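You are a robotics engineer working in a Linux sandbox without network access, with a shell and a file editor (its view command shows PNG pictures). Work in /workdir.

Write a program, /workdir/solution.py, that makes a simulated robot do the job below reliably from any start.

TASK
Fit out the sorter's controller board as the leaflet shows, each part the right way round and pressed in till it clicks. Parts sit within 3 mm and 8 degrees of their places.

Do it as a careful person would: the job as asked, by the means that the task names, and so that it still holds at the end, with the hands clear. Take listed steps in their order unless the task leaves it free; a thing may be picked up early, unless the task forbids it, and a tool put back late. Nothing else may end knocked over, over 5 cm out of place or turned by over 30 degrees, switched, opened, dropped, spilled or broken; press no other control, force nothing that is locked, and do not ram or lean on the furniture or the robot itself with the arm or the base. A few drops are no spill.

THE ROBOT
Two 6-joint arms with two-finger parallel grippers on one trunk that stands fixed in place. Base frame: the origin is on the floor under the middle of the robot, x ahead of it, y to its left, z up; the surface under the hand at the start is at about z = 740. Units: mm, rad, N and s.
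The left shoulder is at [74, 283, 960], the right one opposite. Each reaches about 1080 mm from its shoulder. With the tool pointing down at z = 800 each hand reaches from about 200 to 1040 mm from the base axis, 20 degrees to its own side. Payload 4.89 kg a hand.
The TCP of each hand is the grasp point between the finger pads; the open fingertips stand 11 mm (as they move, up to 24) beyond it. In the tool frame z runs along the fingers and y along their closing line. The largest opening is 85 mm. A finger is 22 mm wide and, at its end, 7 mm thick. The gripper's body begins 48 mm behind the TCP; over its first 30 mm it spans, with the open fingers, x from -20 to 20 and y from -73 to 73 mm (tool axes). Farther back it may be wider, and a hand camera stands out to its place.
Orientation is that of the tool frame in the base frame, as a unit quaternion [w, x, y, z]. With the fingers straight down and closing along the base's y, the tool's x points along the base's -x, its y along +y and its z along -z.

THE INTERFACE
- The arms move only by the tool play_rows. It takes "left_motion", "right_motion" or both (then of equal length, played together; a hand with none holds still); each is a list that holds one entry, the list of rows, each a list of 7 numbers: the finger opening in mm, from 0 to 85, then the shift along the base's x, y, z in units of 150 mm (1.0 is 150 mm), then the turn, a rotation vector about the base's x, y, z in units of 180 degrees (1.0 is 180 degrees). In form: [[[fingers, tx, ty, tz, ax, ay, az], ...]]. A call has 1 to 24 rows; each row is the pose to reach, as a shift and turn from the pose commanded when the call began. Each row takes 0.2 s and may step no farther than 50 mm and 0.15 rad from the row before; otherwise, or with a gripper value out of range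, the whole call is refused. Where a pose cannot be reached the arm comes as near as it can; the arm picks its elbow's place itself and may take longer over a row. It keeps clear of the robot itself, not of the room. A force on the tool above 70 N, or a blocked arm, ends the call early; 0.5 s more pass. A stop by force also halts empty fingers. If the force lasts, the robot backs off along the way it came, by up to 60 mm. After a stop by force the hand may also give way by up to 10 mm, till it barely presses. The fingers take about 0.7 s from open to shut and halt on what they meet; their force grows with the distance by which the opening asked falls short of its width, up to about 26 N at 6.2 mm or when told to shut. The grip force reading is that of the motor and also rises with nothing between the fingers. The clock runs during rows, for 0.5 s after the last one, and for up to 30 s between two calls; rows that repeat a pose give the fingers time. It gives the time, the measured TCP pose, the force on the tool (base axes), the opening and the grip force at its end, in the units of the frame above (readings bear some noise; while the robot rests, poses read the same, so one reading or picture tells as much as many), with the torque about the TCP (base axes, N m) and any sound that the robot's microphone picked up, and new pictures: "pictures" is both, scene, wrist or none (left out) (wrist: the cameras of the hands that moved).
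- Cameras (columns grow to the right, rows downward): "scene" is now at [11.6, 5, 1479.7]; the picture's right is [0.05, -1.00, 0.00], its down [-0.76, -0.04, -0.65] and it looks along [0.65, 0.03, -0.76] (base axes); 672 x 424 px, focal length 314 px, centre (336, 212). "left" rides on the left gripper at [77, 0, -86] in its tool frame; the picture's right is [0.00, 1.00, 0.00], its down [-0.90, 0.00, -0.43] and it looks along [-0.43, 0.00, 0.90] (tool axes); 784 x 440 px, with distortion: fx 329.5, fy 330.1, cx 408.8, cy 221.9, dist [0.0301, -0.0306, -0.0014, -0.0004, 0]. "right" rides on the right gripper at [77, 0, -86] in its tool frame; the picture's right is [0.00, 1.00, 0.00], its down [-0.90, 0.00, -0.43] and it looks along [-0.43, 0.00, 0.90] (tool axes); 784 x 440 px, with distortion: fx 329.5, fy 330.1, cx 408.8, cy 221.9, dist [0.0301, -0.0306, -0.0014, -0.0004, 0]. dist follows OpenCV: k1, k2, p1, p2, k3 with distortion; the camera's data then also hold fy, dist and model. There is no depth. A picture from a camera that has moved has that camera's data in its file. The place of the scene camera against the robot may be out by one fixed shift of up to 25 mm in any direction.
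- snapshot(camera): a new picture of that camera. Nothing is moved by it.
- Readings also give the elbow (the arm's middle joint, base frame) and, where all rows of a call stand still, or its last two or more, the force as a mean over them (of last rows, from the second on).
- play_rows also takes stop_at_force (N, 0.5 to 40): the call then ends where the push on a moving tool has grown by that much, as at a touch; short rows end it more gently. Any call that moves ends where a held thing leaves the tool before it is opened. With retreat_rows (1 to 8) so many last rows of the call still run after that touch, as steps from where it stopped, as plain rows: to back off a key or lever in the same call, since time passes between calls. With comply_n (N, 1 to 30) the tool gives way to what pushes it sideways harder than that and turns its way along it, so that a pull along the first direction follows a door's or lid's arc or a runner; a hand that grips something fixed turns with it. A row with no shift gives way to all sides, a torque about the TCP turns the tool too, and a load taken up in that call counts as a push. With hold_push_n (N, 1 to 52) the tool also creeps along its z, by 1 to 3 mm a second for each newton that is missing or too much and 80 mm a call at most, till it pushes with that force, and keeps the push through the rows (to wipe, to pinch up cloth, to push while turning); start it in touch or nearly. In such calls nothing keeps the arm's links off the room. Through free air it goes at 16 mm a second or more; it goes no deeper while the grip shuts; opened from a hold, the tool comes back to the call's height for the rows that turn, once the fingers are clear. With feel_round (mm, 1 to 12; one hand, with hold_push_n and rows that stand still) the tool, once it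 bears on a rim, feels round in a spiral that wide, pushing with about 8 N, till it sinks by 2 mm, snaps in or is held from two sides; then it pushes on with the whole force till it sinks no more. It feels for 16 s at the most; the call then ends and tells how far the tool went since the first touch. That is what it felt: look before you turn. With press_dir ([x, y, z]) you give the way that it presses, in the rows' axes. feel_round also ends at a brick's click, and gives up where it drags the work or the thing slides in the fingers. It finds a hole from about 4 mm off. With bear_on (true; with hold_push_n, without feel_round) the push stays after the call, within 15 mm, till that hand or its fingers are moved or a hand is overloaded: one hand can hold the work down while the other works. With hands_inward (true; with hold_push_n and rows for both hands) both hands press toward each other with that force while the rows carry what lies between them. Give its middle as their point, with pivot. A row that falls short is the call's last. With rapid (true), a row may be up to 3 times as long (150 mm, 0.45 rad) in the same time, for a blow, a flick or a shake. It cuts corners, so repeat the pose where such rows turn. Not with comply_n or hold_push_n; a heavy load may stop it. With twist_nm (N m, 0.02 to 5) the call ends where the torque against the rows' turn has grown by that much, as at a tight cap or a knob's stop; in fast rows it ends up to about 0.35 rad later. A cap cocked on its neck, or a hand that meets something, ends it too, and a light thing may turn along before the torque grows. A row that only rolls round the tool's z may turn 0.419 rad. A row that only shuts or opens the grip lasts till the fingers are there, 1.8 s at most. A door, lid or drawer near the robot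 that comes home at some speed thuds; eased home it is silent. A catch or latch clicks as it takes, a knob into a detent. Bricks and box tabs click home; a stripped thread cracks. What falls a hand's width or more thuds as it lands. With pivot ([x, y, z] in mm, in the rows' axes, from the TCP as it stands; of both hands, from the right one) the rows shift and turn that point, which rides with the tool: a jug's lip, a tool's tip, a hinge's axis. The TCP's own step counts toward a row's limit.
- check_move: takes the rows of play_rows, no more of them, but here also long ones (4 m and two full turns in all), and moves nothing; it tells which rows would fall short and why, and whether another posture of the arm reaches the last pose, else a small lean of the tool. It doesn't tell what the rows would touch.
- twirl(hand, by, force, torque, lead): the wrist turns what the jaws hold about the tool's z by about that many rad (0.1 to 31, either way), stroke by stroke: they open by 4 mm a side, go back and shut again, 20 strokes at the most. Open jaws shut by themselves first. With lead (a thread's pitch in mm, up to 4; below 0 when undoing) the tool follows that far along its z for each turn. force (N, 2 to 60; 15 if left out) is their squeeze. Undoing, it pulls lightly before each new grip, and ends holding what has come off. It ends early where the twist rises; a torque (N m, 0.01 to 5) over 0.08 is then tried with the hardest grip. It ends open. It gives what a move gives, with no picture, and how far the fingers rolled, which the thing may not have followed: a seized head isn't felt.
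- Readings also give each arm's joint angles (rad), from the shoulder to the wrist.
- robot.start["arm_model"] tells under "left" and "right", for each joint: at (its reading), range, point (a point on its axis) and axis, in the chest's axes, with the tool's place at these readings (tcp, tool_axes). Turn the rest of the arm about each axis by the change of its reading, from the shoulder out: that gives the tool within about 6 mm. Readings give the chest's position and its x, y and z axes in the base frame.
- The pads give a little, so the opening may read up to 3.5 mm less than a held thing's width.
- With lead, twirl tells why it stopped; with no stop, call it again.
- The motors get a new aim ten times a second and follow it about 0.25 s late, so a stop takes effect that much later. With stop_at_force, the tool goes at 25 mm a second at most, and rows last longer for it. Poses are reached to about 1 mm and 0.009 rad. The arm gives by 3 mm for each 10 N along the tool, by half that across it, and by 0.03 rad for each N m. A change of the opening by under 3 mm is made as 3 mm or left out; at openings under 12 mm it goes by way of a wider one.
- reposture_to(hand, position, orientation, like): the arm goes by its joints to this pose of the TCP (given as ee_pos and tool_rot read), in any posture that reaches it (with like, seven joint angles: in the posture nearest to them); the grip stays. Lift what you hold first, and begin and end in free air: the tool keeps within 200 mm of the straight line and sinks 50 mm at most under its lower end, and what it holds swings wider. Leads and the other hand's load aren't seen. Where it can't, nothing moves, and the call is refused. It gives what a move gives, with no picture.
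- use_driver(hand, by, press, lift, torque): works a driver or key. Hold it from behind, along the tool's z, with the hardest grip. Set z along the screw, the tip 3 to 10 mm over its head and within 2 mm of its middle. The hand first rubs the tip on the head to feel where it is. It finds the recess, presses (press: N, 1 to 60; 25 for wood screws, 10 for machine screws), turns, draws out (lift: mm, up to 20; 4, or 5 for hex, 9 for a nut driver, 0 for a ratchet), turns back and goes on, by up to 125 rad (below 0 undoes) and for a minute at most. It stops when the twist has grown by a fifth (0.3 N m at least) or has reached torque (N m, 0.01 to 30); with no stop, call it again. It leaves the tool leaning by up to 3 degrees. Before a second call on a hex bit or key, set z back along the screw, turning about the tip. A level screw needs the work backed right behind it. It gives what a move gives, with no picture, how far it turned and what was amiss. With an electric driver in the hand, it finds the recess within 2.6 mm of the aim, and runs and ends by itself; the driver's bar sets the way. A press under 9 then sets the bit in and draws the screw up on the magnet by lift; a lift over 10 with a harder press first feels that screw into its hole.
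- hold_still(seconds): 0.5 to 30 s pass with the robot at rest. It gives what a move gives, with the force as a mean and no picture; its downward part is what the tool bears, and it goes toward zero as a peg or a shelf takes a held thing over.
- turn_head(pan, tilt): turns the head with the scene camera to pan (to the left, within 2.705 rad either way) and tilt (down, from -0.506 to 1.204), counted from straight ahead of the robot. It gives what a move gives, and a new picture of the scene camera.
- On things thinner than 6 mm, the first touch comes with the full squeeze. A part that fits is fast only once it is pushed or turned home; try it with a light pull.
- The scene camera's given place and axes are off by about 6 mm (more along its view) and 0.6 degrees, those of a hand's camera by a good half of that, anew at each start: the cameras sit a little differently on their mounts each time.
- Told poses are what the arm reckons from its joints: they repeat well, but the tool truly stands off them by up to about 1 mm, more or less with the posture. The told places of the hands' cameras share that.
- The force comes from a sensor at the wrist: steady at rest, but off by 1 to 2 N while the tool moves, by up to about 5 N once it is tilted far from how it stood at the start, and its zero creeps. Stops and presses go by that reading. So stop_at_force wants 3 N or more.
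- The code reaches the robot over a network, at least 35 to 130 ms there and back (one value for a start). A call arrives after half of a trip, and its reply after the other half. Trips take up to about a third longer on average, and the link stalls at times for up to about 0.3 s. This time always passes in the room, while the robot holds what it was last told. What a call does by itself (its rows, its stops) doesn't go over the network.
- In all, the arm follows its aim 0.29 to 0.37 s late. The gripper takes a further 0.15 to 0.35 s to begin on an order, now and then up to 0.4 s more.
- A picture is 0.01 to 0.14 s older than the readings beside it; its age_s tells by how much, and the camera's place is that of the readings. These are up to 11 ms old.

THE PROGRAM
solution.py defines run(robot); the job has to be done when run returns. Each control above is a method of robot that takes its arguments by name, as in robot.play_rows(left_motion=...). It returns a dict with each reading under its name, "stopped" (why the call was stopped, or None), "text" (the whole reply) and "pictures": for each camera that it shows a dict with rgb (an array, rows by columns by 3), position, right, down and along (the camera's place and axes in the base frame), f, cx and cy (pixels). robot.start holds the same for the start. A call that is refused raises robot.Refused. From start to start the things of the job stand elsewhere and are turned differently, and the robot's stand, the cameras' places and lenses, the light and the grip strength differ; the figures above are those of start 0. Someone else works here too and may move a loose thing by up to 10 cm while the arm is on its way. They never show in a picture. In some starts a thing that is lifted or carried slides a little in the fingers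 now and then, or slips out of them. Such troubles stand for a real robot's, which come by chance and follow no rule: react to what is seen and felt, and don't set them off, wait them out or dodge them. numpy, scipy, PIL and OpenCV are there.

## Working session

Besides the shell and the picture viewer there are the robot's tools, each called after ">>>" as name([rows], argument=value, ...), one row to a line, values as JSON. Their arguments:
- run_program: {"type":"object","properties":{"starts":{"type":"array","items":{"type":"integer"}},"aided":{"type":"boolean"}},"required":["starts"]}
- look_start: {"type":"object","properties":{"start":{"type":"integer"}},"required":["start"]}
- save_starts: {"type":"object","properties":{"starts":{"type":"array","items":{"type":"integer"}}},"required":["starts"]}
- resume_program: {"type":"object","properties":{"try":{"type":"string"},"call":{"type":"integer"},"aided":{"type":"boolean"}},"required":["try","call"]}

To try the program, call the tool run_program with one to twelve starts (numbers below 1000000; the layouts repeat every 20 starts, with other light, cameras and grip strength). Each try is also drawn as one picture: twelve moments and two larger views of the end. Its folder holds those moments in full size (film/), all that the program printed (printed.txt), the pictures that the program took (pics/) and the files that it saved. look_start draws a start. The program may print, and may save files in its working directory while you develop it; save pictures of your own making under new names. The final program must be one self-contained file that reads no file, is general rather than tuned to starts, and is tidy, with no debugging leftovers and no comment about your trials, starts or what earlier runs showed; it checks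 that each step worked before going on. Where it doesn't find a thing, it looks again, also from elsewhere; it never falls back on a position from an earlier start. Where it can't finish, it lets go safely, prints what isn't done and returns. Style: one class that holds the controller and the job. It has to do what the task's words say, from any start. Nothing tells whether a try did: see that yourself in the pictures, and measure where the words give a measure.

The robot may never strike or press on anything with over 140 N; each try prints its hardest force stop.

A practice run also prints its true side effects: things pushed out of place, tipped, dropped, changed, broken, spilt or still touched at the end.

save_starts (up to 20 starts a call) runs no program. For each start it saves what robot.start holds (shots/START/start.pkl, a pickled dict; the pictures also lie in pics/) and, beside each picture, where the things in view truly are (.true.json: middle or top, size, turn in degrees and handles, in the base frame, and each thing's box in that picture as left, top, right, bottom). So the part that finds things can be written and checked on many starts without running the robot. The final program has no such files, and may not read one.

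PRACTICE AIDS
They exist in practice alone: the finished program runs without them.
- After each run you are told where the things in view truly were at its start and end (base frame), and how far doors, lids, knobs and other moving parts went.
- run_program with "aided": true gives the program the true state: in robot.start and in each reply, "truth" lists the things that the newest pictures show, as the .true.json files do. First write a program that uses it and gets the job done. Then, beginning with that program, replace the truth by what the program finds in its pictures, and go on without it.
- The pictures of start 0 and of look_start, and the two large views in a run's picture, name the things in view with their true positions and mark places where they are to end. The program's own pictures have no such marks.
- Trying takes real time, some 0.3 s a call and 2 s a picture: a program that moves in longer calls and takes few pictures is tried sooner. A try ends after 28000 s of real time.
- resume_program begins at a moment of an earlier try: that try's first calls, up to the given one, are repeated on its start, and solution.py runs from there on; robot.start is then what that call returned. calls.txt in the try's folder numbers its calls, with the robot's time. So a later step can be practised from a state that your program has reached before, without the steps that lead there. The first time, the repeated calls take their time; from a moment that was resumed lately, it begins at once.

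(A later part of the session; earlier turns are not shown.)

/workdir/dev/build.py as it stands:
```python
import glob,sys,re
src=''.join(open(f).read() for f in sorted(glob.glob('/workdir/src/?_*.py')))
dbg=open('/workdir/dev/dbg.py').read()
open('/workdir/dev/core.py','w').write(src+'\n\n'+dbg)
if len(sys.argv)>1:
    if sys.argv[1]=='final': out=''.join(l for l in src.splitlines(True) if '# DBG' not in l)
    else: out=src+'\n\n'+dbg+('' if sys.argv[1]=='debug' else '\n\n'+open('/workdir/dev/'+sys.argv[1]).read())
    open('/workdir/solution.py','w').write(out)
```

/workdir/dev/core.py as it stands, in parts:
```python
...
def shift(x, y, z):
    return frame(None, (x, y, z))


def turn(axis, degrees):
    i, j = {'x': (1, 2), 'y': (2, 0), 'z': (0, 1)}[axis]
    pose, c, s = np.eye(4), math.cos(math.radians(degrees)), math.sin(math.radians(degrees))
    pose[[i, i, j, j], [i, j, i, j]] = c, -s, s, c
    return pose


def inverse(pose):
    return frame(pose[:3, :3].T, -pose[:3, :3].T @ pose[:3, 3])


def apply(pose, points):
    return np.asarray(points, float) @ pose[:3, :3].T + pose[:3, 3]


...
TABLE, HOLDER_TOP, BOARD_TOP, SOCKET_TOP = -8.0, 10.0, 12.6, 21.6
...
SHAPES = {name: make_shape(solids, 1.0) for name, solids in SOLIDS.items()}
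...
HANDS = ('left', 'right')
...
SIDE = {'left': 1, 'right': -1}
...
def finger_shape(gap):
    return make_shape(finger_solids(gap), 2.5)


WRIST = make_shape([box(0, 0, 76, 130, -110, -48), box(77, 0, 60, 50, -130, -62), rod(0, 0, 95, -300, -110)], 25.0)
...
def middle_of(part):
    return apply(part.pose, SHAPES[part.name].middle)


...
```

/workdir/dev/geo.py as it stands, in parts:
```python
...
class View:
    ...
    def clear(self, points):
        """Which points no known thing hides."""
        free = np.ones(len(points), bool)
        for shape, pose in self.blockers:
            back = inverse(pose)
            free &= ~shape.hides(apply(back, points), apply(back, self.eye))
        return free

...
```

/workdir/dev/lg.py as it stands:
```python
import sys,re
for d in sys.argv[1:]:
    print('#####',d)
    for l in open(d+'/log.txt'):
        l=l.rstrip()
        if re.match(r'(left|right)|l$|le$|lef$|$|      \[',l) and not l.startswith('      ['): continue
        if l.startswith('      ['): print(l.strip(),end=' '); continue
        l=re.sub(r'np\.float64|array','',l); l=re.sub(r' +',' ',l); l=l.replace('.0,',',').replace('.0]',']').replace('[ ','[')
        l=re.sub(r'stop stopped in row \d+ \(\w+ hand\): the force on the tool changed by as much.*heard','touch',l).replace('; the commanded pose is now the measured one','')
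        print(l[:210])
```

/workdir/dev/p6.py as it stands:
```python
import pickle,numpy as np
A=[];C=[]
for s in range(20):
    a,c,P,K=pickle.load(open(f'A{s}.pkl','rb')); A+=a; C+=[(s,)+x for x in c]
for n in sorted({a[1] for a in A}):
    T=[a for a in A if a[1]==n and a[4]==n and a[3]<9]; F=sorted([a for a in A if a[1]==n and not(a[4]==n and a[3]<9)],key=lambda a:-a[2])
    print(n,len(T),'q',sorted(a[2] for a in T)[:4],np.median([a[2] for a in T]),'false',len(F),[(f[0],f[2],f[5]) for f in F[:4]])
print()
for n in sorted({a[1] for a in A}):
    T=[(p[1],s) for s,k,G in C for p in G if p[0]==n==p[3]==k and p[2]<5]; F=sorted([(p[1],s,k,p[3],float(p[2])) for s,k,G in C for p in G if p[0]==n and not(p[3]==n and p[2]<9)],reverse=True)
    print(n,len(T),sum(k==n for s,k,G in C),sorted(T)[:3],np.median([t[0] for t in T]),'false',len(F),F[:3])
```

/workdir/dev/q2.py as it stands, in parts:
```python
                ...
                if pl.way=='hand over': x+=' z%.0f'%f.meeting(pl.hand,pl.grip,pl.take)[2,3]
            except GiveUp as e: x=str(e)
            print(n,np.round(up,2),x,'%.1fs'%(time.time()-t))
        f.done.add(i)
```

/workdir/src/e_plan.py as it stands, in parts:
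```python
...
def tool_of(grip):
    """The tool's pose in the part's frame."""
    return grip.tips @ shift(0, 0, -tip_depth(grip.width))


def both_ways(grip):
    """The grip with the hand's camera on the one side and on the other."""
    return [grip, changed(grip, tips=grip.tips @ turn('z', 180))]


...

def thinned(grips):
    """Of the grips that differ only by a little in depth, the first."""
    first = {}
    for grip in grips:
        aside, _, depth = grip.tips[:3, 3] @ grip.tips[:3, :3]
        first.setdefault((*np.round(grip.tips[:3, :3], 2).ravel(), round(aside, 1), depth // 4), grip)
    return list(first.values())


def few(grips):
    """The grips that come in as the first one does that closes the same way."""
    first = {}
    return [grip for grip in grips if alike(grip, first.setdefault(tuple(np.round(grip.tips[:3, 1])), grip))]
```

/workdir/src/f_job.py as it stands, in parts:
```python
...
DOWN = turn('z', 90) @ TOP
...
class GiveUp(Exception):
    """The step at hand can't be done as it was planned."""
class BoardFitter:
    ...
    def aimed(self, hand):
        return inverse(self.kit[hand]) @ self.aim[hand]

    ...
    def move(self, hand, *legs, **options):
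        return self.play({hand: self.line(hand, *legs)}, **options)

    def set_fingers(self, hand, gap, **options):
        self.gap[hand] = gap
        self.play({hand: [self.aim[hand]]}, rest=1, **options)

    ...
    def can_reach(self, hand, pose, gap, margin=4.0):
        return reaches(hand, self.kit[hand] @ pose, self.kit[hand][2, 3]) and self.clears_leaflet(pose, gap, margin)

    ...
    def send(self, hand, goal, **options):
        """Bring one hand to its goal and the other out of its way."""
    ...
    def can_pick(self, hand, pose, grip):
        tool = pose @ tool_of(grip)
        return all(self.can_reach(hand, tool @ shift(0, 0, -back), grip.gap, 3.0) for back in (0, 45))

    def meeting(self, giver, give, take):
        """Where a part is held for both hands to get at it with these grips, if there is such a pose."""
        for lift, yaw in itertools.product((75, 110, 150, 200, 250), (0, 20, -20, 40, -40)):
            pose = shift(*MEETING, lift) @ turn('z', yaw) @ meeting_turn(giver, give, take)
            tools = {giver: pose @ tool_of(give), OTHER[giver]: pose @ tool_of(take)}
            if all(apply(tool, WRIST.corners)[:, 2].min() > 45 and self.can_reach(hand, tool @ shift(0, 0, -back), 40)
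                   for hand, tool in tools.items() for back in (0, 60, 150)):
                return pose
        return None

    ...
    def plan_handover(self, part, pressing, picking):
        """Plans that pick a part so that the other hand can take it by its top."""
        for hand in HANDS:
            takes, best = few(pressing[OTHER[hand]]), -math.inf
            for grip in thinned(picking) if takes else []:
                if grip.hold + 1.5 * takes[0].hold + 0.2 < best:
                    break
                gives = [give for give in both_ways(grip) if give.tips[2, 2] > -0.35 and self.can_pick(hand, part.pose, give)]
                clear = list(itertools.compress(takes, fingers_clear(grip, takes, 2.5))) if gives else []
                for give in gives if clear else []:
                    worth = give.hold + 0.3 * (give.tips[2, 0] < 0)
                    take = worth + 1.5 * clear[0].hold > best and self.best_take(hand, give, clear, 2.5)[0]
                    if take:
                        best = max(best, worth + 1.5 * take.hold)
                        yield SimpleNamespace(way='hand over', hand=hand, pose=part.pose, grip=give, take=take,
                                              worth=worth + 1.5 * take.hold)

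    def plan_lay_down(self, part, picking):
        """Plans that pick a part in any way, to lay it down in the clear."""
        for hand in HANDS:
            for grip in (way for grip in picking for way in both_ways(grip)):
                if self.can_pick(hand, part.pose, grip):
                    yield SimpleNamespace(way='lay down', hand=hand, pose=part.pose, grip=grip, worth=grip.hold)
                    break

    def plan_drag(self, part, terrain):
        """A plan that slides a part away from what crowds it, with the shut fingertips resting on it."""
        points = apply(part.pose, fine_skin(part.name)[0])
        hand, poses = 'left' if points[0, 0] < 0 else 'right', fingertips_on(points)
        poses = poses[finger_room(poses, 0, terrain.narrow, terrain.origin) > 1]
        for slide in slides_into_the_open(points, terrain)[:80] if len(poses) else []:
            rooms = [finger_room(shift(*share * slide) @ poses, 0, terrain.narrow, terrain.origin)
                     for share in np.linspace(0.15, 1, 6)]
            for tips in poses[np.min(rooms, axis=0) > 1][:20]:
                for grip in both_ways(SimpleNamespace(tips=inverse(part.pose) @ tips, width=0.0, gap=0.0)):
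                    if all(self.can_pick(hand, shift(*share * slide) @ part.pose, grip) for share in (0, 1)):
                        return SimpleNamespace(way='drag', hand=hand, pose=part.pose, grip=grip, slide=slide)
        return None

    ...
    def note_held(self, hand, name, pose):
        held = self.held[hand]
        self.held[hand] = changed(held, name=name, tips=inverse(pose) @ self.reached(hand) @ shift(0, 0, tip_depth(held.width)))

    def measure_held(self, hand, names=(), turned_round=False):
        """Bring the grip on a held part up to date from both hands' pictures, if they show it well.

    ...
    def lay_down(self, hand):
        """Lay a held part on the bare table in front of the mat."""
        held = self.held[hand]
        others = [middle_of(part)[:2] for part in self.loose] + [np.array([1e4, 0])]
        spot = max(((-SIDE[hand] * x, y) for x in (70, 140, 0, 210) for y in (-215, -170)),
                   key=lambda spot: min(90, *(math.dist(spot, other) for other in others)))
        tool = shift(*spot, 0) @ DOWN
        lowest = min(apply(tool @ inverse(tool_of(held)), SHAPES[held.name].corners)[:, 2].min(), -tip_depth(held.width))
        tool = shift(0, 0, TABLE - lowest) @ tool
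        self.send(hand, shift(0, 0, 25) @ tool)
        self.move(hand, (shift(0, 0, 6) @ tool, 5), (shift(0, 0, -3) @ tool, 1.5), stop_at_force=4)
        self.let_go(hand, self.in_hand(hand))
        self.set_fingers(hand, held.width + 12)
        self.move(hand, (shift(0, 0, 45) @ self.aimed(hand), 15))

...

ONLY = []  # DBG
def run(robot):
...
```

```bash
cd /workdir; python - <<'E'
p='src/e_plan.py'; s=open(p).read()
old=s[s.index('def thinned(grips):'):s.index('def few(grips):')]
new='''def first_of(grips, by_offset):
    """Of the grips that come in the same way, and at the same offset if that is to count, the first."""
    first = {}
    for grip in grips:
        offset = round(grip.tips[:3, 0] @ grip.tips[:3, 3], 1)
        first.setdefault((*np.round(grip.tips[:3, :3], 2).ravel(), by_offset and offset), grip)
    return list(first.values())


'''
s=s.replace(old,new); open(p,'w').write(s)
p='src/f_job.py'; s=open(p).read(); s=s.replace('thinned(picking)','first_of(picking, by_offset=True)')
s=s.replace("gives = [give for give in both_ways(grip) if give.tips[2, 2] > -0.35 and self.can_pick(hand, part.pose, give)]",
"gives = [give for give in both_ways(grip)\n                         if -0.35 < give.tips[2, 2] < 0.6 and self.can_pick(hand, part.pose, give)]")
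s=s.replace("itertools.product((75, 110, 150, 200, 250), (0, 20, -20, 40, -40))","itertools.product((75, 110, 150), (0, 20, -20, 40, -40))")
old=s[s.index('    def plan_lay_down('):s.index('    def plan_drag(')]
new='''    def laying(self, hand, name, grip):
        """Where the tool lets go of a part on the bare table in front of the mat, leaning so that the part
        lies low and not on its top; with how badly it does that."""
        others = [middle_of(part)[:2] for part in self.loose] + [np.array([1e4, 0])]
        spot = max(((-SIDE[hand] * x, y) for x in (70, 140, 0, 210) for y in (-215, -170)),
                   key=lambda spot: min(90, *(math.dist(spot, other) for other in others)))
        bulk = np.vstack([apply(inverse(tool_of(grip)), SHAPES[name].corners), finger_shape(round(grip.width)).corners])
        choices = []
        for lean in range(-30, 51, 5):
            tool = DOWN @ turn('y', lean)
            tool[2, 3] = TABLE - apply(tool, bulk)[:, 2].min()
            pose = tool @ inverse(tool_of(grip))
            if apply(tool, WRIST.corners)[:, 2].min() > 5:
                cost = apply(pose, SHAPES[name].middle)[2] + 30 * max(0, -pose[2, 2]) + 0.05 * abs(lean)
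                choices += [(cost + 0.001 * abs(yaw), shift(*spot, 0) @ turn('z', yaw) @ tool) for yaw in range(-135, 136, 45)]
        return next(((tool, cost) for cost, tool in sorted(choices, key=lambda choice: choice[0])
                     if self.can_reach(hand, tool, grip.width)), (None, math.inf))

    def plan_lay_down(self, part, picking):
        """Plans that pick a part in any way, to lay it down in the clear."""
        for hand, grip in itertools.product(HANDS, first_of(picking, by_offset=False)):
            for way in both_ways(grip):
                if self.can_pick(hand, part.pose, way):
                    worth = way.hold - 0.1 * self.laying(hand, part.name, way)[1]
                    yield SimpleNamespace(way='lay down', hand=hand, pose=part.pose, grip=way, worth=worth)

'''
s=s.replace(old,new)
old=s[s.index('        """Lay a held part on the bare table in front of the mat."""'):s.index('        self.send(hand, shift(0, 0, 25) @ tool)')]
new='''        held = self.held[hand]
        tool, _ = self.laying(hand, held.name, held)
        if tool is None:
            raise GiveUp(f'there is no place to lay the {held.name}')
'''
s=s.replace(old,new)
s=s.replace('''        self.set_fingers(hand, held.width + 12)
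        self.move(hand, (shift(0, 0, 45) @ self.aimed(hand), 15))''','''        self.set_fingers(hand, held.width + 16)
        self.move(hand, (self.aimed(hand) @ shift(0, 0, -55), 15))''')
open(p,'w').write(s)
E
python dev/build.py; cd dev; cat >> q2.py <<'E'
E
python - <<'E'
s=open('q2.py').read()
s=s.replace("            except GiveUp as e: x=str(e)","                if pl.way=='lay down':\n                    tool,c=f.laying(pl.hand,n,pl.grip); x+=f' cost {c:.0f} up {np.round((tool@inverse(tool_of(pl.grip)))[2,:3],2)} z {np.round(tool[:3,2],2)} x {np.round(tool[:3,0],2)}'\n            except GiveUp as e: x=str(e)")
s=s.replace("print(n,np.round(up,2),x,'%.1fs'%(time.time()-t))","if ' z75' not in x and ' z110' not in x and not x.startswith('press'): print(n,np.round(up,2),x,'%.1fs'%(time.time()-t),flush=True)")
open('q2.py','w').write(s)
E
export OMP_NUM_THREADS=1; (python q2.py "[(695,110)]" > q2b.txt 2>&1 &) ; python q2.py "[(595,-90)]"; sleep 10; cat q2b.txt; python p6.py > p6_new.txt; diff p6_old.txt p6_new.txt | cut -c1-260
```

```text
display [-0. -0. -1.] lay down right h3.3 lean30 gap35 room5.2 [-5.8  0.  -0.2] c[0. 1. 0.] cost 21 up [ 0.98  0.   -0.17] z [-0.   -0.77 -0.64] x [-0.   -0.64  0.77] 0.9s
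processor [ 0.  0. -1.] lay down right h5.2 lean0 gap33 room6.8 [0. 0. 5.] c[-0. -1.  0.] cost 31 up [ 0. -0. -1.] z [ 0.  0. -1.] x [-0. -1. -0.] 1.1s
driver [ 0.    0.94 -0.34] hand over right h3.0 lean0 gap31 room15.6 [ 0.   1.7 -4.8] c[1. 0. 0.] take 4.2 [-0.  0. 11.] c[ 0. -1.  0.] lean0 z150 1.0s
driver [-0. -0. -1.] lay down left h4.2 lean30 gap30 room13.6 [-4.   0.   1.9] c[0. 1. 0.] cost 11 up [ 0.98  0.   -0.17] z [-0.   -0.77 -0.64] x [-0.   -0.64  0.77] 1.3s
driver [ 0.95 -0.   -0.32] hand over left h4.7 lean0 gap30 room6.8 [-7.8  0.  -3.1] c[-0. -1. -0.] take 4.2 [-0.  0. 11.] c[0. 1. 0.] lean0 z150 0.9s
driver [-0.95 -0.   -0.32] hand over right h4.7 lean0 gap30 room6.8 [ 7.8  0.  -3.1] c[0. 1. 0.] take 4.2 [-0.  0. 11.] c[0. 1. 0.] lean0 z150 0.9s
blue relay [-0. -0. -1.] lay down right h4.9 lean30 gap30 room1.6 [ 4.5  0.  15.8] c[-0. -1.  0.] cost 14 up [-0.98  0.   -0.17] z [-0.   -0.77 -0.64] x [-0.   -0.64  0.77] 1.5s
yellow fuse [-0. -0. -1.] lay down right h4.7 lean30 gap16 room2.3 [-1.8  0.   7.2] c[0. 1. 0.] cost 11 up [ 0.98  0.   -0.17] z [-0.   -0.77 -0.64] x [-0.   -0.64  0.77] 0.7s
short plug [ 0.03  0.04 -1.  ] lay down left h4.7 lean30 gap25 room2.0 [ 0.  -5.7  8.8] c[-1.  0.  0.] cost 13 up [ 0.    0.98 -0.17] z [-0.   -0.77 -0.64] x [-0.   -0.64  0.77] 1.0s
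long plug [-0.    0.04 -1.  ] lay down right h4.7 lean30 gap35 room2.0 [ 0.  -5.7  8.8] c[-1.  0.  0.] cost 13 up [ 0.    0.98 -0.17] z [-0.   -0.77 -0.64] x [-0.   -0.64  0.77] 1.2s
knob [ 0.  0. -1.] lay down right h3.9 lean30 gap30 room1.9 [ 0.  -5.6  8.6] c[-1.  0.  0.] cost 14 up [ 0.    0.98 -0.17] z [-0.   -0.77 -0.64] x [-0.   -0.64  0.77] 2.6s
buzzer [ 0.  0. -1.] lay down right h3.5 lean30 gap27 room2.1 [0.  6.6 5.4] c[1. 0. 0.] cost 15 up [ 0.   -0.98 -0.17] z [-0.   -0.77 -0.64] x [-0.   -0.64  0.77] 1.8s
display [-0. -0. -1.] lay down right h3.3 lean30 gap35 room5.2 [-5.8  0.  -0.2] c[0. 1. 0.] cost 21 up [ 0.98  0.   -0.17] z [-0.   -0.77 -0.64] x [-0.   -0.64  0.77] 0.9s
processor [ 0.  0. -1.] lay down right h5.2 lean0 gap33 room6.8 [0. 0. 5.] c[-0. -1.  0.] cost 31 up [ 0. -0. -1.] z [ 0.  0. -1.] x [-0. -1. -0.] 1.2s
driver [-0. -0. -1.] lay down right h4.2 lean30 gap30 room13.6 [-4.   0.   1.9] c[0. 1. 0.] cost 11 up [ 0.98  0.   -0.17] z [-0.   -0.77 -0.64] x [-0.   -0.64  0.77] 1.2s
blue relay [-0. -0. -1.] lay down right h4.9 lean30 gap30 room1.6 [ 4.5  0.  15.8] c[-0. -1.  0.] cost 14 up [-0.98  0.   -0.17] z [-0.   -0.77 -0.64] x [-0.   -0.64  0.77] 1.5s
yellow fuse [-0. -0. -1.] lay down right h4.7 lean30 gap16 room2.3 [-1.8  0.   7.2] c[0. 1. 0.] cost 11 up [ 0.98  0.   -0.17] z [-0.   -0.77 -0.64] x [-0.   -0.64  0.77] 0.8s
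short plug [ 0.03  0.04 -1.  ] lay down right h4.7 lean30 gap25 room2.0 [ 0.  -5.7  8.8] c[-1.  0.  0.] cost 13 up [ 0.    0.98 -0.17] z [-0.   -0.77 -0.64] x [-0.   -0.64  0.77] 1.0s
long plug [-0.    0.04 -1.  ] lay down right h4.7 lean30 gap35 room2.0 [ 0.  -5.7  8.8] c[-1.  0.  0.] cost 13 up [ 0.    0.98 -0.17] z [-0.   -0.77 -0.64] x [-0.   -0.64  0.77] 1.0s
knob [ 0.  0. -1.] lay down right h3.9 lean30 gap30 room1.9 [ 0.  -5.6  8.6] c[-1.  0.  0.] cost 14 up [ 0.    0.98 -0.17] z [-0.   -0.77 -0.64] x [-0.   -0.64  0.77] 2.4s
buzzer [ 0.  0. -1.] lay down right h3.5 lean30 gap27 room2.1 [ 0.  -6.6  5.4] c[-1.  0.  0.] cost 15 up [ 0.    0.98 -0.17] z [-0.   -0.77 -0.64] x [-0.   -0.64  0.77] 1.8s
1,3c1,3
< blue relay 39 q [0.69, 0.7, 0.71, 0.71] 0.77 false 0 []
< buzzer 20 q [0.55, 0.61, 0.62, 0.64] 0.745 false 3 [(15, 0.33, [-451, 145, 15]), (9, 0.26, [-485, 53, 2]), (15, 0.26, [-486, 53, 2])]
< display 20 q [0.58, 0.61, 0.74, 0.74] 0.835 false 96 [(4, 0.47, [153, 267, 3]), (13, 0.47, [161, 194, 14]), (12, 0.46, [167, 209, 6]), (18, 0.45, [-422, 52, 1])]
---
> blue relay 39 q [0.7, 0.7, 0.71, 0.71] 0.77 false 0 []
> buzzer 20 q [0.55, 0.61, 0.63, 0.64] 0.745 false 3 [(15, 0.33, [-451, 145, 15]), (9, 0.26, [-485, 53, 2]), (15, 0.26, [-486, 53, 2])]
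> display 20 q [0.58, 0.62, 0.74, 0.74] 0.835 false 96 [(13, 0.47, [161, 194, 14]), (12, 0.46, [167, 209, 6]), (18, 0.45, [-422, 52, 1]), (17, 0.44, [-422, 52, 1])]
6,7c6,7
< long plug 18 q [0.44, 0.52, 0.53, 0.55] 0.615 false 15 [(8, 0.54, [30, -50, 10]), (11, 0.53, [30, -50, 10]), (5, 0.52, [30, -50, 10]), (13, 0.52, [30, -50, 10])]
< medium plug 20 q [0.49, 0.51, 0.53, 0.54] 0.595 false 3 [(2, 0.49, [-13, -50, 16]), (10, 0.47, [390, 83, 1]), (1, 0.45, [-104, -50, 10])]
---
> long plug 18 q [0.44, 0.52, 0.53, 0.55] 0.615 false 13 [(8, 0.54, [30, -50, 10]), (11, 0.53, [30, -50, 10]), (5, 0.52, [30, -50, 10]), (13, 0.52, [30, -50, 10])]
> medium plug 20 q [0.49, 0.51, 0.53, 0.54] 0.595 false 2 [(10, 0.47, [390, 83, 1]), (1, 0.45, [-104, -50, 10])]
9,10c9,10
< processor 20 q [0.39, 0.4, 0.41, 0.44] 0.49 false 0 []
< purple fuse 20 q [0.58, 0.58, 0.6, 0.61] 0.64 false 0 []
---
> processor 20 q [0.39, 0.4, 0.41, 0.44] 0.51 false 0 []
> purple fuse 20 q [0.58, 0.59, 0.6, 0.61] 0.64 false 0 []
12,13c12,13
< short plug 40 q [0.44, 0.5, 0.52, 0.54] 0.605 false 10 [(3, 0.42, [-61, -51, 18]), (16, 0.29, [-61, -52, 22]), (17, 0.29, [-17, -51, 25]), (3, 0.28, [-97, -55, 23])]
< yellow fuse 20 q [0.54, 0.59, 0.6, 0.64] 0.715 false 5 [(14, 0.52, [413, 56, 3]), (14, 0.49, [447, 52, 4]), (14, 0.48, [414, 15, 3]), (14, 0.47, [429, 14, 3])]
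---
> short plug 40 q [0.44, 0.5, 0.52, 0.54] 0.605 false 8 [(3, 0.42, [-61, -51, 18]), (16, 0.29, [-61, -52, 22]), (17, 0.29, [-17, -51, 25]), (3, 0.28, [-97, -55, 23])]
> yellow fuse 20 q [0.54, 0.59, 0.61, 0.64] 0.715 false 5 [(14, 0.52, [413, 56, 3]), (14, 0.49, [447, 52, 4]), (14, 0.48, [414, 15, 3]), (14, 0.47, [429, 14, 3])]
15,16c15,16
< blue relay 40 40 [(0.64, 15), (0.65, 14), (0.66, 11)] 0.765 false 19 [(0.45, 14, 'processor', 'processor', 18.4), (0.45, 4, 'processor', 'processor', 15.7), (0.44, 9, 'purple fuse', 'processor', 13.3)]
< buzzer 20 20 [(0.73, 1), (0.73, 5), (0.73, 15)] 0.805 false 17 [(0.67, 1, 'orange relay', 'display', 11.5), (0.62, 2, 'knob', 'knob', 63.4), (0.6, 1, 'yellow fuse', 'display', 9.5)]
---
> blue relay 40 40 [(0.64, 15), (0.65, 14), (0.66, 11)] 0.77 false 16 [(0.45, 14, 'processor', 'processor', 18.4), (0.44, 9, 'purple fuse', 'processor', 13.3), (0.41, 7, 'processor', 'processor', 14.8)]
> buzzer 20 20 [(0.73, 1), (0.73, 5), (0.73, 15)] 0.81 false 16 [(0.67, 1, 'orange relay', 'display', 11.5), (0.6, 1, 'yellow fuse', 'display', 9.5), (0.55, 18, 'yellow fuse', 'display', 10.4)]
19c19
< knob 16 17 [(0.57, 8), (0.59, 6), (0.63, 3)] 0.73 false 110 [(0.9, 7, 'purple fuse', 'purple fuse', 57.6), (0.81, 15, 'processor', 'processor', 59.4), (0.63, 3, 'medium plug', 'display', 13.1)]
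---
> knob 16 17 [(0.57, 8), (0.59, 6), (0.63, 3)] 0.73 false 102 [(0.9, 7, 'purple fuse', 'purple fuse', 57.6), (0.81, 15, 'processor', 'processor', 59.4), (0.63, 3, 'medium plug', 'display', 13.1)]
22,24c22,24
< orange relay 43 42 [(0.66, 6), (0.71, 10), (0.71, 16)] 0.79 false 1 [(0.31, 18, 'orange relay', 'orange relay', 13.2)]
< processor 20 20 [(0.62, 13), (0.66, 15), (0.68, 2)] 0.725 false 0 []
< purple fuse 20 20 [(0.62, 0), (0.63, 1), (0.64, 6)] 0.69 false 0 []
---
> orange relay 43 42 [(0.68, 6), (0.71, 10), (0.71, 16)] 0.79 false 1 [(0.31, 18, 'orange relay', 'orange relay', 13.2)]
> processor 20 20 [(0.62, 13), (0.66, 15), (0.69, 0)] 0.725 false 0 []
> purple fuse 20 20 [(0.63, 0), (0.63, 1), (0.63, 6)] 0.69 false 0 []
26,27c26,27
< short plug 40 40 [(0.35, 15), (0.43, 13), (0.45, 3)] 0.6 false 2 [(0.43, 4, 'display', 'medium plug', 73.5), (0.38, 8, 'medium plug', 'medium plug', 2.7)]
< yellow fuse 20 20 [(0.65, 14), (0.66, 8), (0.7, 11)] 0.755 false 34 [(0.66, 19, 'driver', 'driver', 10.8), (0.59, 11, 'driver', 'driver', 11.0), (0.59, 2, 'driver', 'driver', 9.8)]
---
> short plug 40 40 [(0.35, 15), (0.43, 13), (0.45, 3)] 0.6 false 1 [(0.38, 8, 'medium plug', 'medium plug', 2.7)]
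> yellow fuse 20 20 [(0.65, 14), (0.66, 8), (0.7, 11)] 0.76 false 29 [(0.66, 19, 'driver', 'driver', 10.8), (0.59, 11, 'driver', 'driver', 11.0), (0.59, 1, 'driver', 'driver', 10.3)]
```

```bash
cd /workdir; python - <<'E'
p='src/f_job.py'; s=open(p).read()
s=s.replace("30 * max(0, -pose[2, 2])","60 * max(0, -pose[2, 2])")
s=s.replace("ONLY = []  # DBG","ONLY = ['purple fuse','long plug','knob']  # DBG")
open(p,'w').write(s)
E
python dev/build.py debug; python -m pyflakes solution.py 2>/dev/null | head
```

```text
(no output)
```

>>> run_program(starts=[20,22,35,27])

```text
start 20: the program ran to its end; ended at 315 s after 103 calls; force stops 0; side effects: none; picture: runs/012_start20/film.png
truly, at the start (base frame, mm): blue relay middle [547.0, 347.0, 758.0], turned 166.0 degrees; orange relay middle [786.0, 277.0, 758.0], turned 162.0 degrees; blue relay middle [772.0, -264.0, 758.0], turned 72.0 degrees; orange relay middle [726.0, 211.0, 758.0], turned -107.0 degrees; yellow fuse middle [780.0, 142.0, 750.0], turned 133.0 degrees; red fuse middle [535.0, -262.0, 750.0], turned -120.0 degrees; purple fuse middle [683.0, -133.0, 750.0], turned 166.0 degrees; red driver board middle [768.0, 426.0, 752.0], turned -169.0 degrees; red driver board middle [698.0, -221.0, 758.0], turned 95.0 degrees; processor board middle [617.0, -131.0, 757.0], turned 110.0 degrees; display board middle [655.0, 265.0, 759.0], turned -90.0 degrees; short terminal plug middle [540.0, 398.0, 754.0], turned -60.0 degrees; long terminal plug middle [530.0, -215.0, 754.0], turned -116.0 degrees; short terminal plug middle [525.0, -94.0, 754.0], turned 152.0 degrees; medium terminal plug middle [621.0, 219.0, 754.0], turned 22.0 degrees; black buzzer middle [743.0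, -97.0, 758.0], turned 5.0 degrees
truly, at the end (base frame, mm): blue relay middle [547.0, 346.0, 758.0], turned 166.0 degrees; orange relay middle [786.0, 277.0, 758.0], turned 162.0 degrees; blue relay middle [772.0, -264.0, 758.0], turned 72.0 degrees; orange relay middle [726.0, 211.0, 758.0], turned -107.0 degrees; yellow fuse middle [779.0, 142.0, 750.0], turned 133.0 degrees; red fuse middle [536.0, -262.0, 750.0], turned -120.0 degrees; purple fuse middle [685.0, -136.0, 750.0], turned 165.0 degrees; red driver board middle [768.0, 426.0, 752.0], turned -169.0 degrees; red driver board middle [698.0, -221.0, 758.0], turned 95.0 degrees; processor board middle [617.0, -131.0, 757.0], turned 110.0 degrees; display board middle [655.0, 265.0, 759.0], turned -90.0 degrees; short terminal plug middle [540.0, 398.0, 754.0], turned -60.0 degrees; long terminal plug middle [595.0, 120.0, 775.0], turned -90.0 degrees; short terminal plug middle [526.0, -94.0, 754.0], turned 152.0 degrees; medium terminal plug middle [621.0, 218.0, 754.0], turned 22.0 degrees; black buzzer middle [743.0, -97.0, 758.0], turned 5.0 degrees
Not fitted: display, processor, driver, driver, blue relay, orange relay, blue relay, orange relay, yellow fuse, red fuse, purple fuse, short plug, short plug, medium plug, buzzer

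start 22: the program ran to its end; ended at 265 s after 89 calls; force stops 0; side effects: none; picture: runs/012_start22/film.png
truly, at the start (base frame, mm): blue relay middle [551.0, 424.0, 752.0], turned -87.0 degrees; orange relay middle [603.0, 375.0, 758.0], turned -165.0 degrees; blue relay middle [767.0, -237.0, 758.0], turned 127.0 degrees; orange relay middle [758.0, 99.0, 758.0], turned -99.0 degrees; yellow fuse middle [627.0, 359.0, 750.0], turned -78.0 degrees; red fuse middle [553.0, -276.0, 750.0], turned 10.0 degrees; purple fuse middle [750.0, -145.0, 750.0], turned 37.0 degrees; red driver board middle [629.0, 448.0, 750.0], turned 167.0 degrees; red driver board middle [747.0, -316.0, 750.0], turned 60.0 degrees; processor board middle [655.0, -139.0, 760.0], turned -90.0 degrees; display board middle [655.0, 265.0, 759.0], turned -90.0 degrees; short terminal plug middle [564.0, 496.0, 746.0], turned 138.0 degrees; long terminal plug middle [529.0, -141.0, 754.0], turned 63.0 degrees; short terminal plug middle [809.0, -321.0, 746.0], turned 48.0 degrees; medium terminal plug middle [600.0, 220.0, 754.0], turned -3.0 degrees; black buzzer middle [700.0, -100.0, 758.0], turned 123.0 degrees
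truly, at the end (base frame, mm): blue relay middle [551.0, 424.0, 752.0], turned -87.0 degrees; orange relay middle [603.0, 375.0, 758.0], turned -165.0 degrees; blue relay middle [767.0, -237.0, 758.0], turned 127.0 degrees; orange relay middle [758.0, 99.0, 758.0], turned -99.0 degrees; yellow fuse middle [627.0, 359.0, 750.0], turned -78.0 degrees; red fuse middle [553.0, -276.0, 750.0], turned 10.0 degrees; purple fuse middle [641.0, -50.0, 774.0], turned -90.0 degrees; red driver board middle [629.0, 448.0, 750.0], turned 167.0 degrees; red driver board middle [747.0, -316.0, 750.0], turned 60.0 degrees; processor board middle [655.0, -140.0, 759.0], turned -90.0 degrees; display board middle [655.0, 265.0, 759.0], turned -90.0 degrees; long terminal plug middle [595.0, 120.0, 775.0], turned -90.0 degrees; short terminal plug middle [809.0, -321.0, 746.0], turned 48.0 degrees; medium terminal plug middle [600.0, 220.0, 754.0], turned -3.0 degrees; black buzzer middle [700.0, -100.0, 758.0], turned 123.0 degrees; white knob middle [595.0, -32.0, 779.0], turned 5.0 degrees
Not fitted: display, processor, driver, driver, blue relay, orange relay, blue relay, orange relay, yellow fuse, red fuse, short plug, short plug, medium plug, buzzer

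start 35: the program ran to its end; ended at 455 s after 142 calls; force stops 0; side effects: none; picture: runs/012_start35/film.png
truly, at the start (base frame, mm): blue relay middle [496.0, 313.0, 758.0], turned 60.0 degrees; orange relay middle [501.0, 244.0, 758.0], turned 77.0 degrees; blue relay middle [511.0, -339.0, 755.0], turned 83.0 degrees; orange relay middle [720.0, 99.0, 758.0], turned 35.0 degrees; yellow fuse middle [730.0, 256.0, 750.0], turned -117.0 degrees; red fuse middle [573.0, -303.0, 750.0], turned -19.0 degrees; purple fuse middle [553.0, -184.0, 750.0], turned 3.0 degrees; red driver board middle [550.0, 295.0, 758.0], turned 101.0 degrees; red driver board middle [720.0, -370.0, 753.0], turned -13.0 degrees; processor board middle [605.0, -190.0, 760.0], turned -90.0 degrees; display board middle [652.0, 213.0, 757.0], turned 162.0 degrees; short terminal plug middle [605.0, 357.0, 750.0], turned -7.0 degrees; long terminal plug middle [770.0, -317.0, 753.0], turned -15.0 degrees; short terminal plug middle [549.0, -275.0, 754.0], turned -3.0 degrees; medium terminal plug middle [530.0, 195.0, 762.0], turned 0.0 degrees; black buzzer middle [555.0, -154.0, 758.0], turned 38.0 degrees
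truly, at the end (base frame, mm): blue relay middle [496.0, 313.0, 758.0], turned 61.0 degrees; orange relay middle [501.0, 244.0, 758.0], turned 77.0 degrees; blue relay middle [511.0, -339.0, 755.0], turned 84.0 degrees; orange relay middle [720.0, 99.0, 758.0], turned 35.0 degrees; yellow fuse middle [730.0, 256.0, 750.0], turned -117.0 degrees; red fuse middle [573.0, -303.0, 750.0], turned -19.0 degrees; purple fuse middle [556.0, -182.0, 750.0], turned 1.0 degrees; red driver board middle [550.0, 295.0, 758.0], turned 101.0 degrees; red driver board middle [720.0, -370.0, 753.0], turned -13.0 degrees; processor board middle [605.0, -190.0, 760.0], turned -90.0 degrees; display board middle [652.0, 213.0, 757.0], turned 162.0 degrees; short terminal plug middle [605.0, 358.0, 750.0], turned -6.0 degrees; long terminal plug middle [545.0, 70.0, 774.0], turned -90.0 degrees; short terminal plug middle [550.0, -275.0, 754.0], turned -3.0 degrees; medium terminal plug middle [530.0, 195.0, 762.0], turned 0.0 degrees; black buzzer middle [555.0, -154.0, 758.0], turned 38.0 degrees
Setback: the knob has moved.
Setback: the knob has moved.
Setback: the knob has moved.
Not fitted: display, processor, driver, driver, blue relay, orange relay, blue relay, orange relay, yellow fuse, red fuse, purple fuse, short plug, short plug, medium plug, buzzer

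start 27: the program ran to its end; ended at 459 s after 153 calls; force stops 0; side effects: none; picture: runs/012_start27/film.png
truly, at the start (base frame, mm): blue relay middle [581.0, 234.0, 758.0], turned -106.0 degrees; orange relay middle [642.0, 343.0, 750.0], turned 30.0 degrees; blue relay middle [808.0, -364.0, 758.0], turned -164.0 degrees; orange relay middle [766.0, 98.0, 758.0], turned -178.0 degrees; yellow fuse middle [607.0, 283.0, 750.0], turned -5.0 degrees; red fuse middle [518.0, -365.0, 747.0], turned 16.0 degrees; purple fuse middle [596.0, -204.0, 750.0], turned -174.0 degrees; red driver board middle [673.0, 217.0, 758.0], turned -38.0 degrees; red driver board middle [756.0, -356.0, 758.0], turned -3.0 degrees; processor board middle [655.0, -240.0, 760.0], turned -90.0 degrees; display board middle [655.0, 165.0, 759.0], turned -90.0 degrees; short terminal plug middle [780.0, 141.0, 754.0], turned -9.0 degrees; long terminal plug middle [769.0, -91.0, 754.0], turned -61.0 degrees; short terminal plug middle [797.0, -144.0, 754.0], turned 160.0 degrees; medium terminal plug middle [580.0, 145.0, 762.0], turned 0.0 degrees; black buzzer middle [730.0, -225.0, 761.0], turned -90.0 degrees
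truly, at the end (base frame, mm): blue relay middle [581.0, 234.0, 758.0], turned -106.0 degrees; orange relay middle [642.0, 343.0, 750.0], turned 30.0 degrees; blue relay middle [808.0, -364.0, 758.0], turned -164.0 degrees; orange relay middle [766.0, 98.0, 758.0], turned -178.0 degrees; yellow fuse middle [607.0, 283.0, 750.0], turned -5.0 degrees; red fuse middle [517.0, -365.0, 747.0], turned 15.0 degrees; purple fuse middle [621.0, -135.0, 763.0], turned 9.0 degrees; red driver board middle [673.0, 217.0, 758.0], turned -38.0 degrees; red driver board middle [756.0, -356.0, 758.0], turned -3.0 degrees; processor board middle [655.0, -240.0, 759.0], turned -90.0 degrees; display board middle [655.0, 165.0, 759.0], turned -90.0 degrees; short terminal plug middle [780.0, 141.0, 754.0], turned -9.0 degrees; long terminal plug middle [595.0, 20.0, 774.0], turned -90.0 degrees; short terminal plug middle [797.0, -144.0, 754.0], turned 160.0 degrees; medium terminal plug middle [580.0, 145.0, 762.0], turned 0.0 degrees; black buzzer middle [730.0, -225.0, 761.0], turned -90.0 degrees
Setback: the purple fuse slipped out of the fingers.
Setback: the knob has moved.
Setback: the knob has moved.
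Not fitted: display, processor, driver, driver, blue relay, orange relay, blue relay, orange relay, yellow fuse, red fuse, purple fuse, short plug, short plug, medium plug, buzzer
```

```bash
cd /workdir; python dev/lg.py runs/012_start20 runs/012_start22
```

```text
##### runs/012_start20
== 10 purple fuse t=38
 near [193. 38. 2.] [('buzzer', 0.83, [157, 98, 9]), ('purple fuse', 0.7, [193, 38, 2])]
[1]  plan drag right hold 0.0 gap 0 tips [0. 3.7 6.8] [-0.01 -1. -0.07] False
 pre 0.72 [0. -0.1 -0.1]
[2]  touch None
 drag touch [-0.3 -0. -0. ] [0.1, -0.7, 1.1]
 dragged [14.6 13.9 -2.1] [14.1 14.1 0. ] [0.1, -0.6, 1.1]
== 10 purple fuse t=85
 near [200. 45. 2.] [('buzzer', 0.82, [157, 98, 9]), ('purple fuse', 0.69, [194, 38, 2])]
[3]  plan drag right hold 0.0 gap 0 tips [-0.1 3.5 6.7] [0.02 -1. -0.05] False
 pre 0.71 [-0. -0.2 -0.1]
[4]  touch None
 drag touch [-0.6 0.1 -0. ] [0.2, -0.1, 0.1]
 dragged [13.8 14.7 -1.5] [14.1 14.1 0. ] [-0.8, 0.5, 2.1]
== 10 purple fuse t=105
 near [201. 45. 2.] [('buzzer', 0.84, [157, 98, 9]), ('purple fuse', 0.69, [194, 38, 2])]
[5]  plan drag right hold 0.0 gap 0 tips [-0. 3.4 6.7] [0. -1. -0.04] False
 pre 0.69 [0.3 -0.2 0. ]
[6]  touch None
 drag touch [-0.7 0.2 0.2] [-0.2, -0.3, 0.8]
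 dragged [13.7 14.9 -1.7] [14.1 14.1 0. ] [0.1, -0.9, 1.9]
== 10 purple fuse t=124
 near [201. 45. 2.] [('buzzer', 0.84, [157, 98, 9]), ('purple fuse', 0.71, [194, 39, 2])]
[7]  plan drag right hold 0.0 gap 0 tips [-0. 3.4 6.7] [0. -1. -0.05] False
 pre 0.71 [0.3 -0.1 0. ]
[8]  touch None
 drag touch [-0.6 0.3 0.1] [-0.3, -0.9, 0.5]
 dragged [14.2 14.9 -1.4] [14.1 14.1 0. ] [0.5, 0.5, 2.1]
== 10 purple fuse t=144
 near [201. 46. 2.] [('buzzer', 0.84, [157, 98, 9]), ('purple fuse', 0.71, [195, 39, 2])]
[9]  plan drag right hold 0.0 gap 0 tips [-0. 3.5 6.7] [0.01 -1. -0.05] False
 pre 0.71 [0.2 -0. -0. ]
[10]  touch None
 drag touch [0. 0.1 0.1] [0.2, -0.2, 0.1]
 dragged [21. 12.3 -1.6] [20.8 12. 0. ] [-0.2, -0.1, 2.1]
== 10 purple fuse t=163
 near [205. 45. 2.] [('buzzer', 0.82, [157, 98, 9]), ('purple fuse', 0.7, [196, 39, 2])]
[11]  plan drag right hold 0.0 gap 0 tips [-0.1 3.5 6.7] [0.02 -1. -0.05] False
 pre 0.68 [0.2 -0.1 -0. ]
[12]  touch None
 drag touch [-0.6 0.2 -0.1] [-0.1, -1.1, 0.8]
 dragged [11.4 11.4 -1.2] [11.3 11.3 0. ] [-1.5, -0.9, 2.4]
== 10 purple fuse t=183
 near [201. 45. 2.] [('buzzer', 0.83, [157, 98, 9]), ('purple fuse', 0.7, [196, 40, 2])]
[13]  plan drag right hold 0.0 gap 0 tips [0. 3.4 6.7] [-0.01 -1. -0.04] False
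 pre 0.68 [0.3 -0.2 0.1]
[14]  touch None
 drag touch [0. 0.6 0.4] [-0.2, -0.3, 1.7]
 dragged [11.5 11.9 -1. ] [11.3 11.3 0. ] [-0.8, 0.2, 1.6]
== 12 long plug t=202
 near [275. -115. 6.] [('red fuse', 0.72, [322, -110, 2]), ('long plug', 0.56, [275, -115, 5])]
[15]  plan hand over right hold 3.6 gap 35 tips [0. -4.4 -5.9] [0. -1. -0.03] ((5.1), ([-0. , -1.5, 8.3]))
 pre 0.68 [-0.2 -0.2 0.1]
[16]  down arrived True short -0.3 room 2.0 F [-0.6, -0.1, 0.1]
 grasp right width 25.2 / 25.4 F [-0.4, 0, 0.1]
 held right long plug q 0.44 moved [-0. 2.2 -1. 2.5 -0. -0. ]
[17]  take [-0. -1.5 8.3] [-0.2 0.7 0.2]
 grasp left width 13.2 / 13.0 F [1.6, 1.7, -0.7]
 held left long plug q 0.42 moved [-0. -0. 0.2 0. -0.3 0. ]
[18]  aim board 0.86 [0.16 0.02 0.13 0.03]
[19]  touch None
 push [0.7 1.5 5.7] F [1, 0.4, 1] False
 stop stopped in row 4 (left hand): it sank and bears again, or is held from two sides heard snap
 felt [-0.2 1.4 -0.3] F [-0.5, 0.2, 1.6] True
== 15 knob t=264
 near [198. 123. 8.] [('knob', 0.64, [198, 124, 7]), ('buzzer', 0.57, [157, 98, 9])]
[20]  plan press right hold 3.6 gap 30 tips [-0. 0. 10.] [0. 0. -1.] False
 pre 0.23 [0.1 0.1 0.1]
[21]  down arrived True short 0.3 room 8.3 F [0, -0.1, -0.6]
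 grasp right width 20.0 / 19.9 F [-0.1, -0.3, -0.2]
 held right knob q 0.61 moved [-0.5 -0. 0.7 -0. 0.1 -0. ]
[22]  aim board 0.82 [-0.19 -0.51 -0.03 0.02]
[23]  first [-0.2 -0.1 0.6] F [-0.2, -0.4, 3.8] False
 touch snap
 push [-0.4 0.4 -0.5] F [0.4, 0, 0.2] True
##### runs/012_start22
== 10 purple fuse t=40
 near [206. 104. 2.] [('purple fuse', 0.75, [206, 104, 2])]
[1]  plan lay down right hold 2.1 gap 25 tips [0. -0.6 4. ] [0. -1. -0.06] False
 pre 0.77 [-0.2 0. -0. ]
[2]  down arrived True short -2.0 room 0.6 F [-1.1, 0.2, 3.2]
 grasp right width 20.1 / 20.0 F [-0.3, 0, 0.4]
 touch None
== 10 purple fuse t=100
 near [69. -215. -6.] [('purple fuse', 0.81, [69, -214, -6])]
[3]  plan hand over right hold 2.4 gap 29 tips [0. -1.2 -6.6] [0. -1. -0.06] ((4.6), ([-0., 0., 8.]))
 pre 0.65 [-0.1 0.2 -0.1]
[4]  touch None
 down arrived False short -0.8 room 0.4 F [-0.4, -0.1, 0.9]
 grasp right width 19.1 / 19.0 F [-0.8, -0.1, 1.8]
 held right purple fuse q 0.79 moved [-0. 0.7 -0.5 2.1 -0. 0. ]
[5]  take [-0. 0. 8.] [-0.2 0.1 0.2]
 grasp left width 5.9 / 6.0 F [1.3, 2.7, -0.7]
 held left purple fuse q 0.56 moved [-0. -0. 0.4 0. 0.1 0. ]
[6]  aim board 0.82 [0.19 0.1 0.02 0.01]
[7]  first [0.3 0.1 3.3] F [-1, 0.5, 10.3] False
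 stop None heard snap
 push [0.2 0.7 0. ] F [-3.1, 2.1, 16.3] True
== 12 long plug t=160
 near [202. -116. 6.] [('long plug', 0.7, [201, -116, 5])]
[8]  plan hand over right hold 4.0 gap 35 tips [0. -4.6 -5.9] [0. -1. -0.02] ((5.1), ([-0. , -1.5, 8.3]))
 pre 0.81 [0.1 -0.1 0. ]
[9]  down arrived True short 0.1 room 1.9 F [-0.4, 0.2, 0.2]
 grasp right width 25.1 / 25.4 F [-0.1, 0.2, 0.4]
 held right long plug q 0.40 moved [0. 0.4 -0.8 -5.1 -0. 0. ]
[10]  take [-0. -1.5 10.3] [0.4 0. 0.5]
 grasp left width 13.2 / 13.0 F [1.2, 2.8, -0.7]
 held left long plug q 0.39 moved [0.6 -0. -0.2 0. -2. -0. ]
[11]  aim board 0.85 [0.41 0.11 0.01 0.02]
[12]  first [0.3 0.1 3.7] F [-2.5, 0.7, 11.8] False
 stop None heard snap
 push [0.4 1.3 -0.1] F [-2, 2.3, 17.6] True
== 15 knob t=220
 near [-203. 126. 8.] [('knob', 0.81, [-203, 126, 7])]
[13]  plan press left hold 3.6 gap 30 tips [-0. 0. 10.] [0. 0. -1.] False
 pre 0.65 [0. -0.1 -0. ]
[14]  down arrived True short 0.2 room 9.0 F [0.3, -0.7, 0.4]
 grasp left width 20.1 / 19.9 F [-0.4, -0.5, 1]
 held left knob q 0.54 moved [0.1 -0. 0.9 -0. 1.3 -0. ]
[15]  aim board 0.81 [0.28 0.24 0.02 -0. ]
[16]  first [0.1 0. 0.8] F [-0.2, 0.4, 4.6] False
 touch snap
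 push [-0. 0.2 -0.4] F [0.6, -0.1, 1.2] True
```

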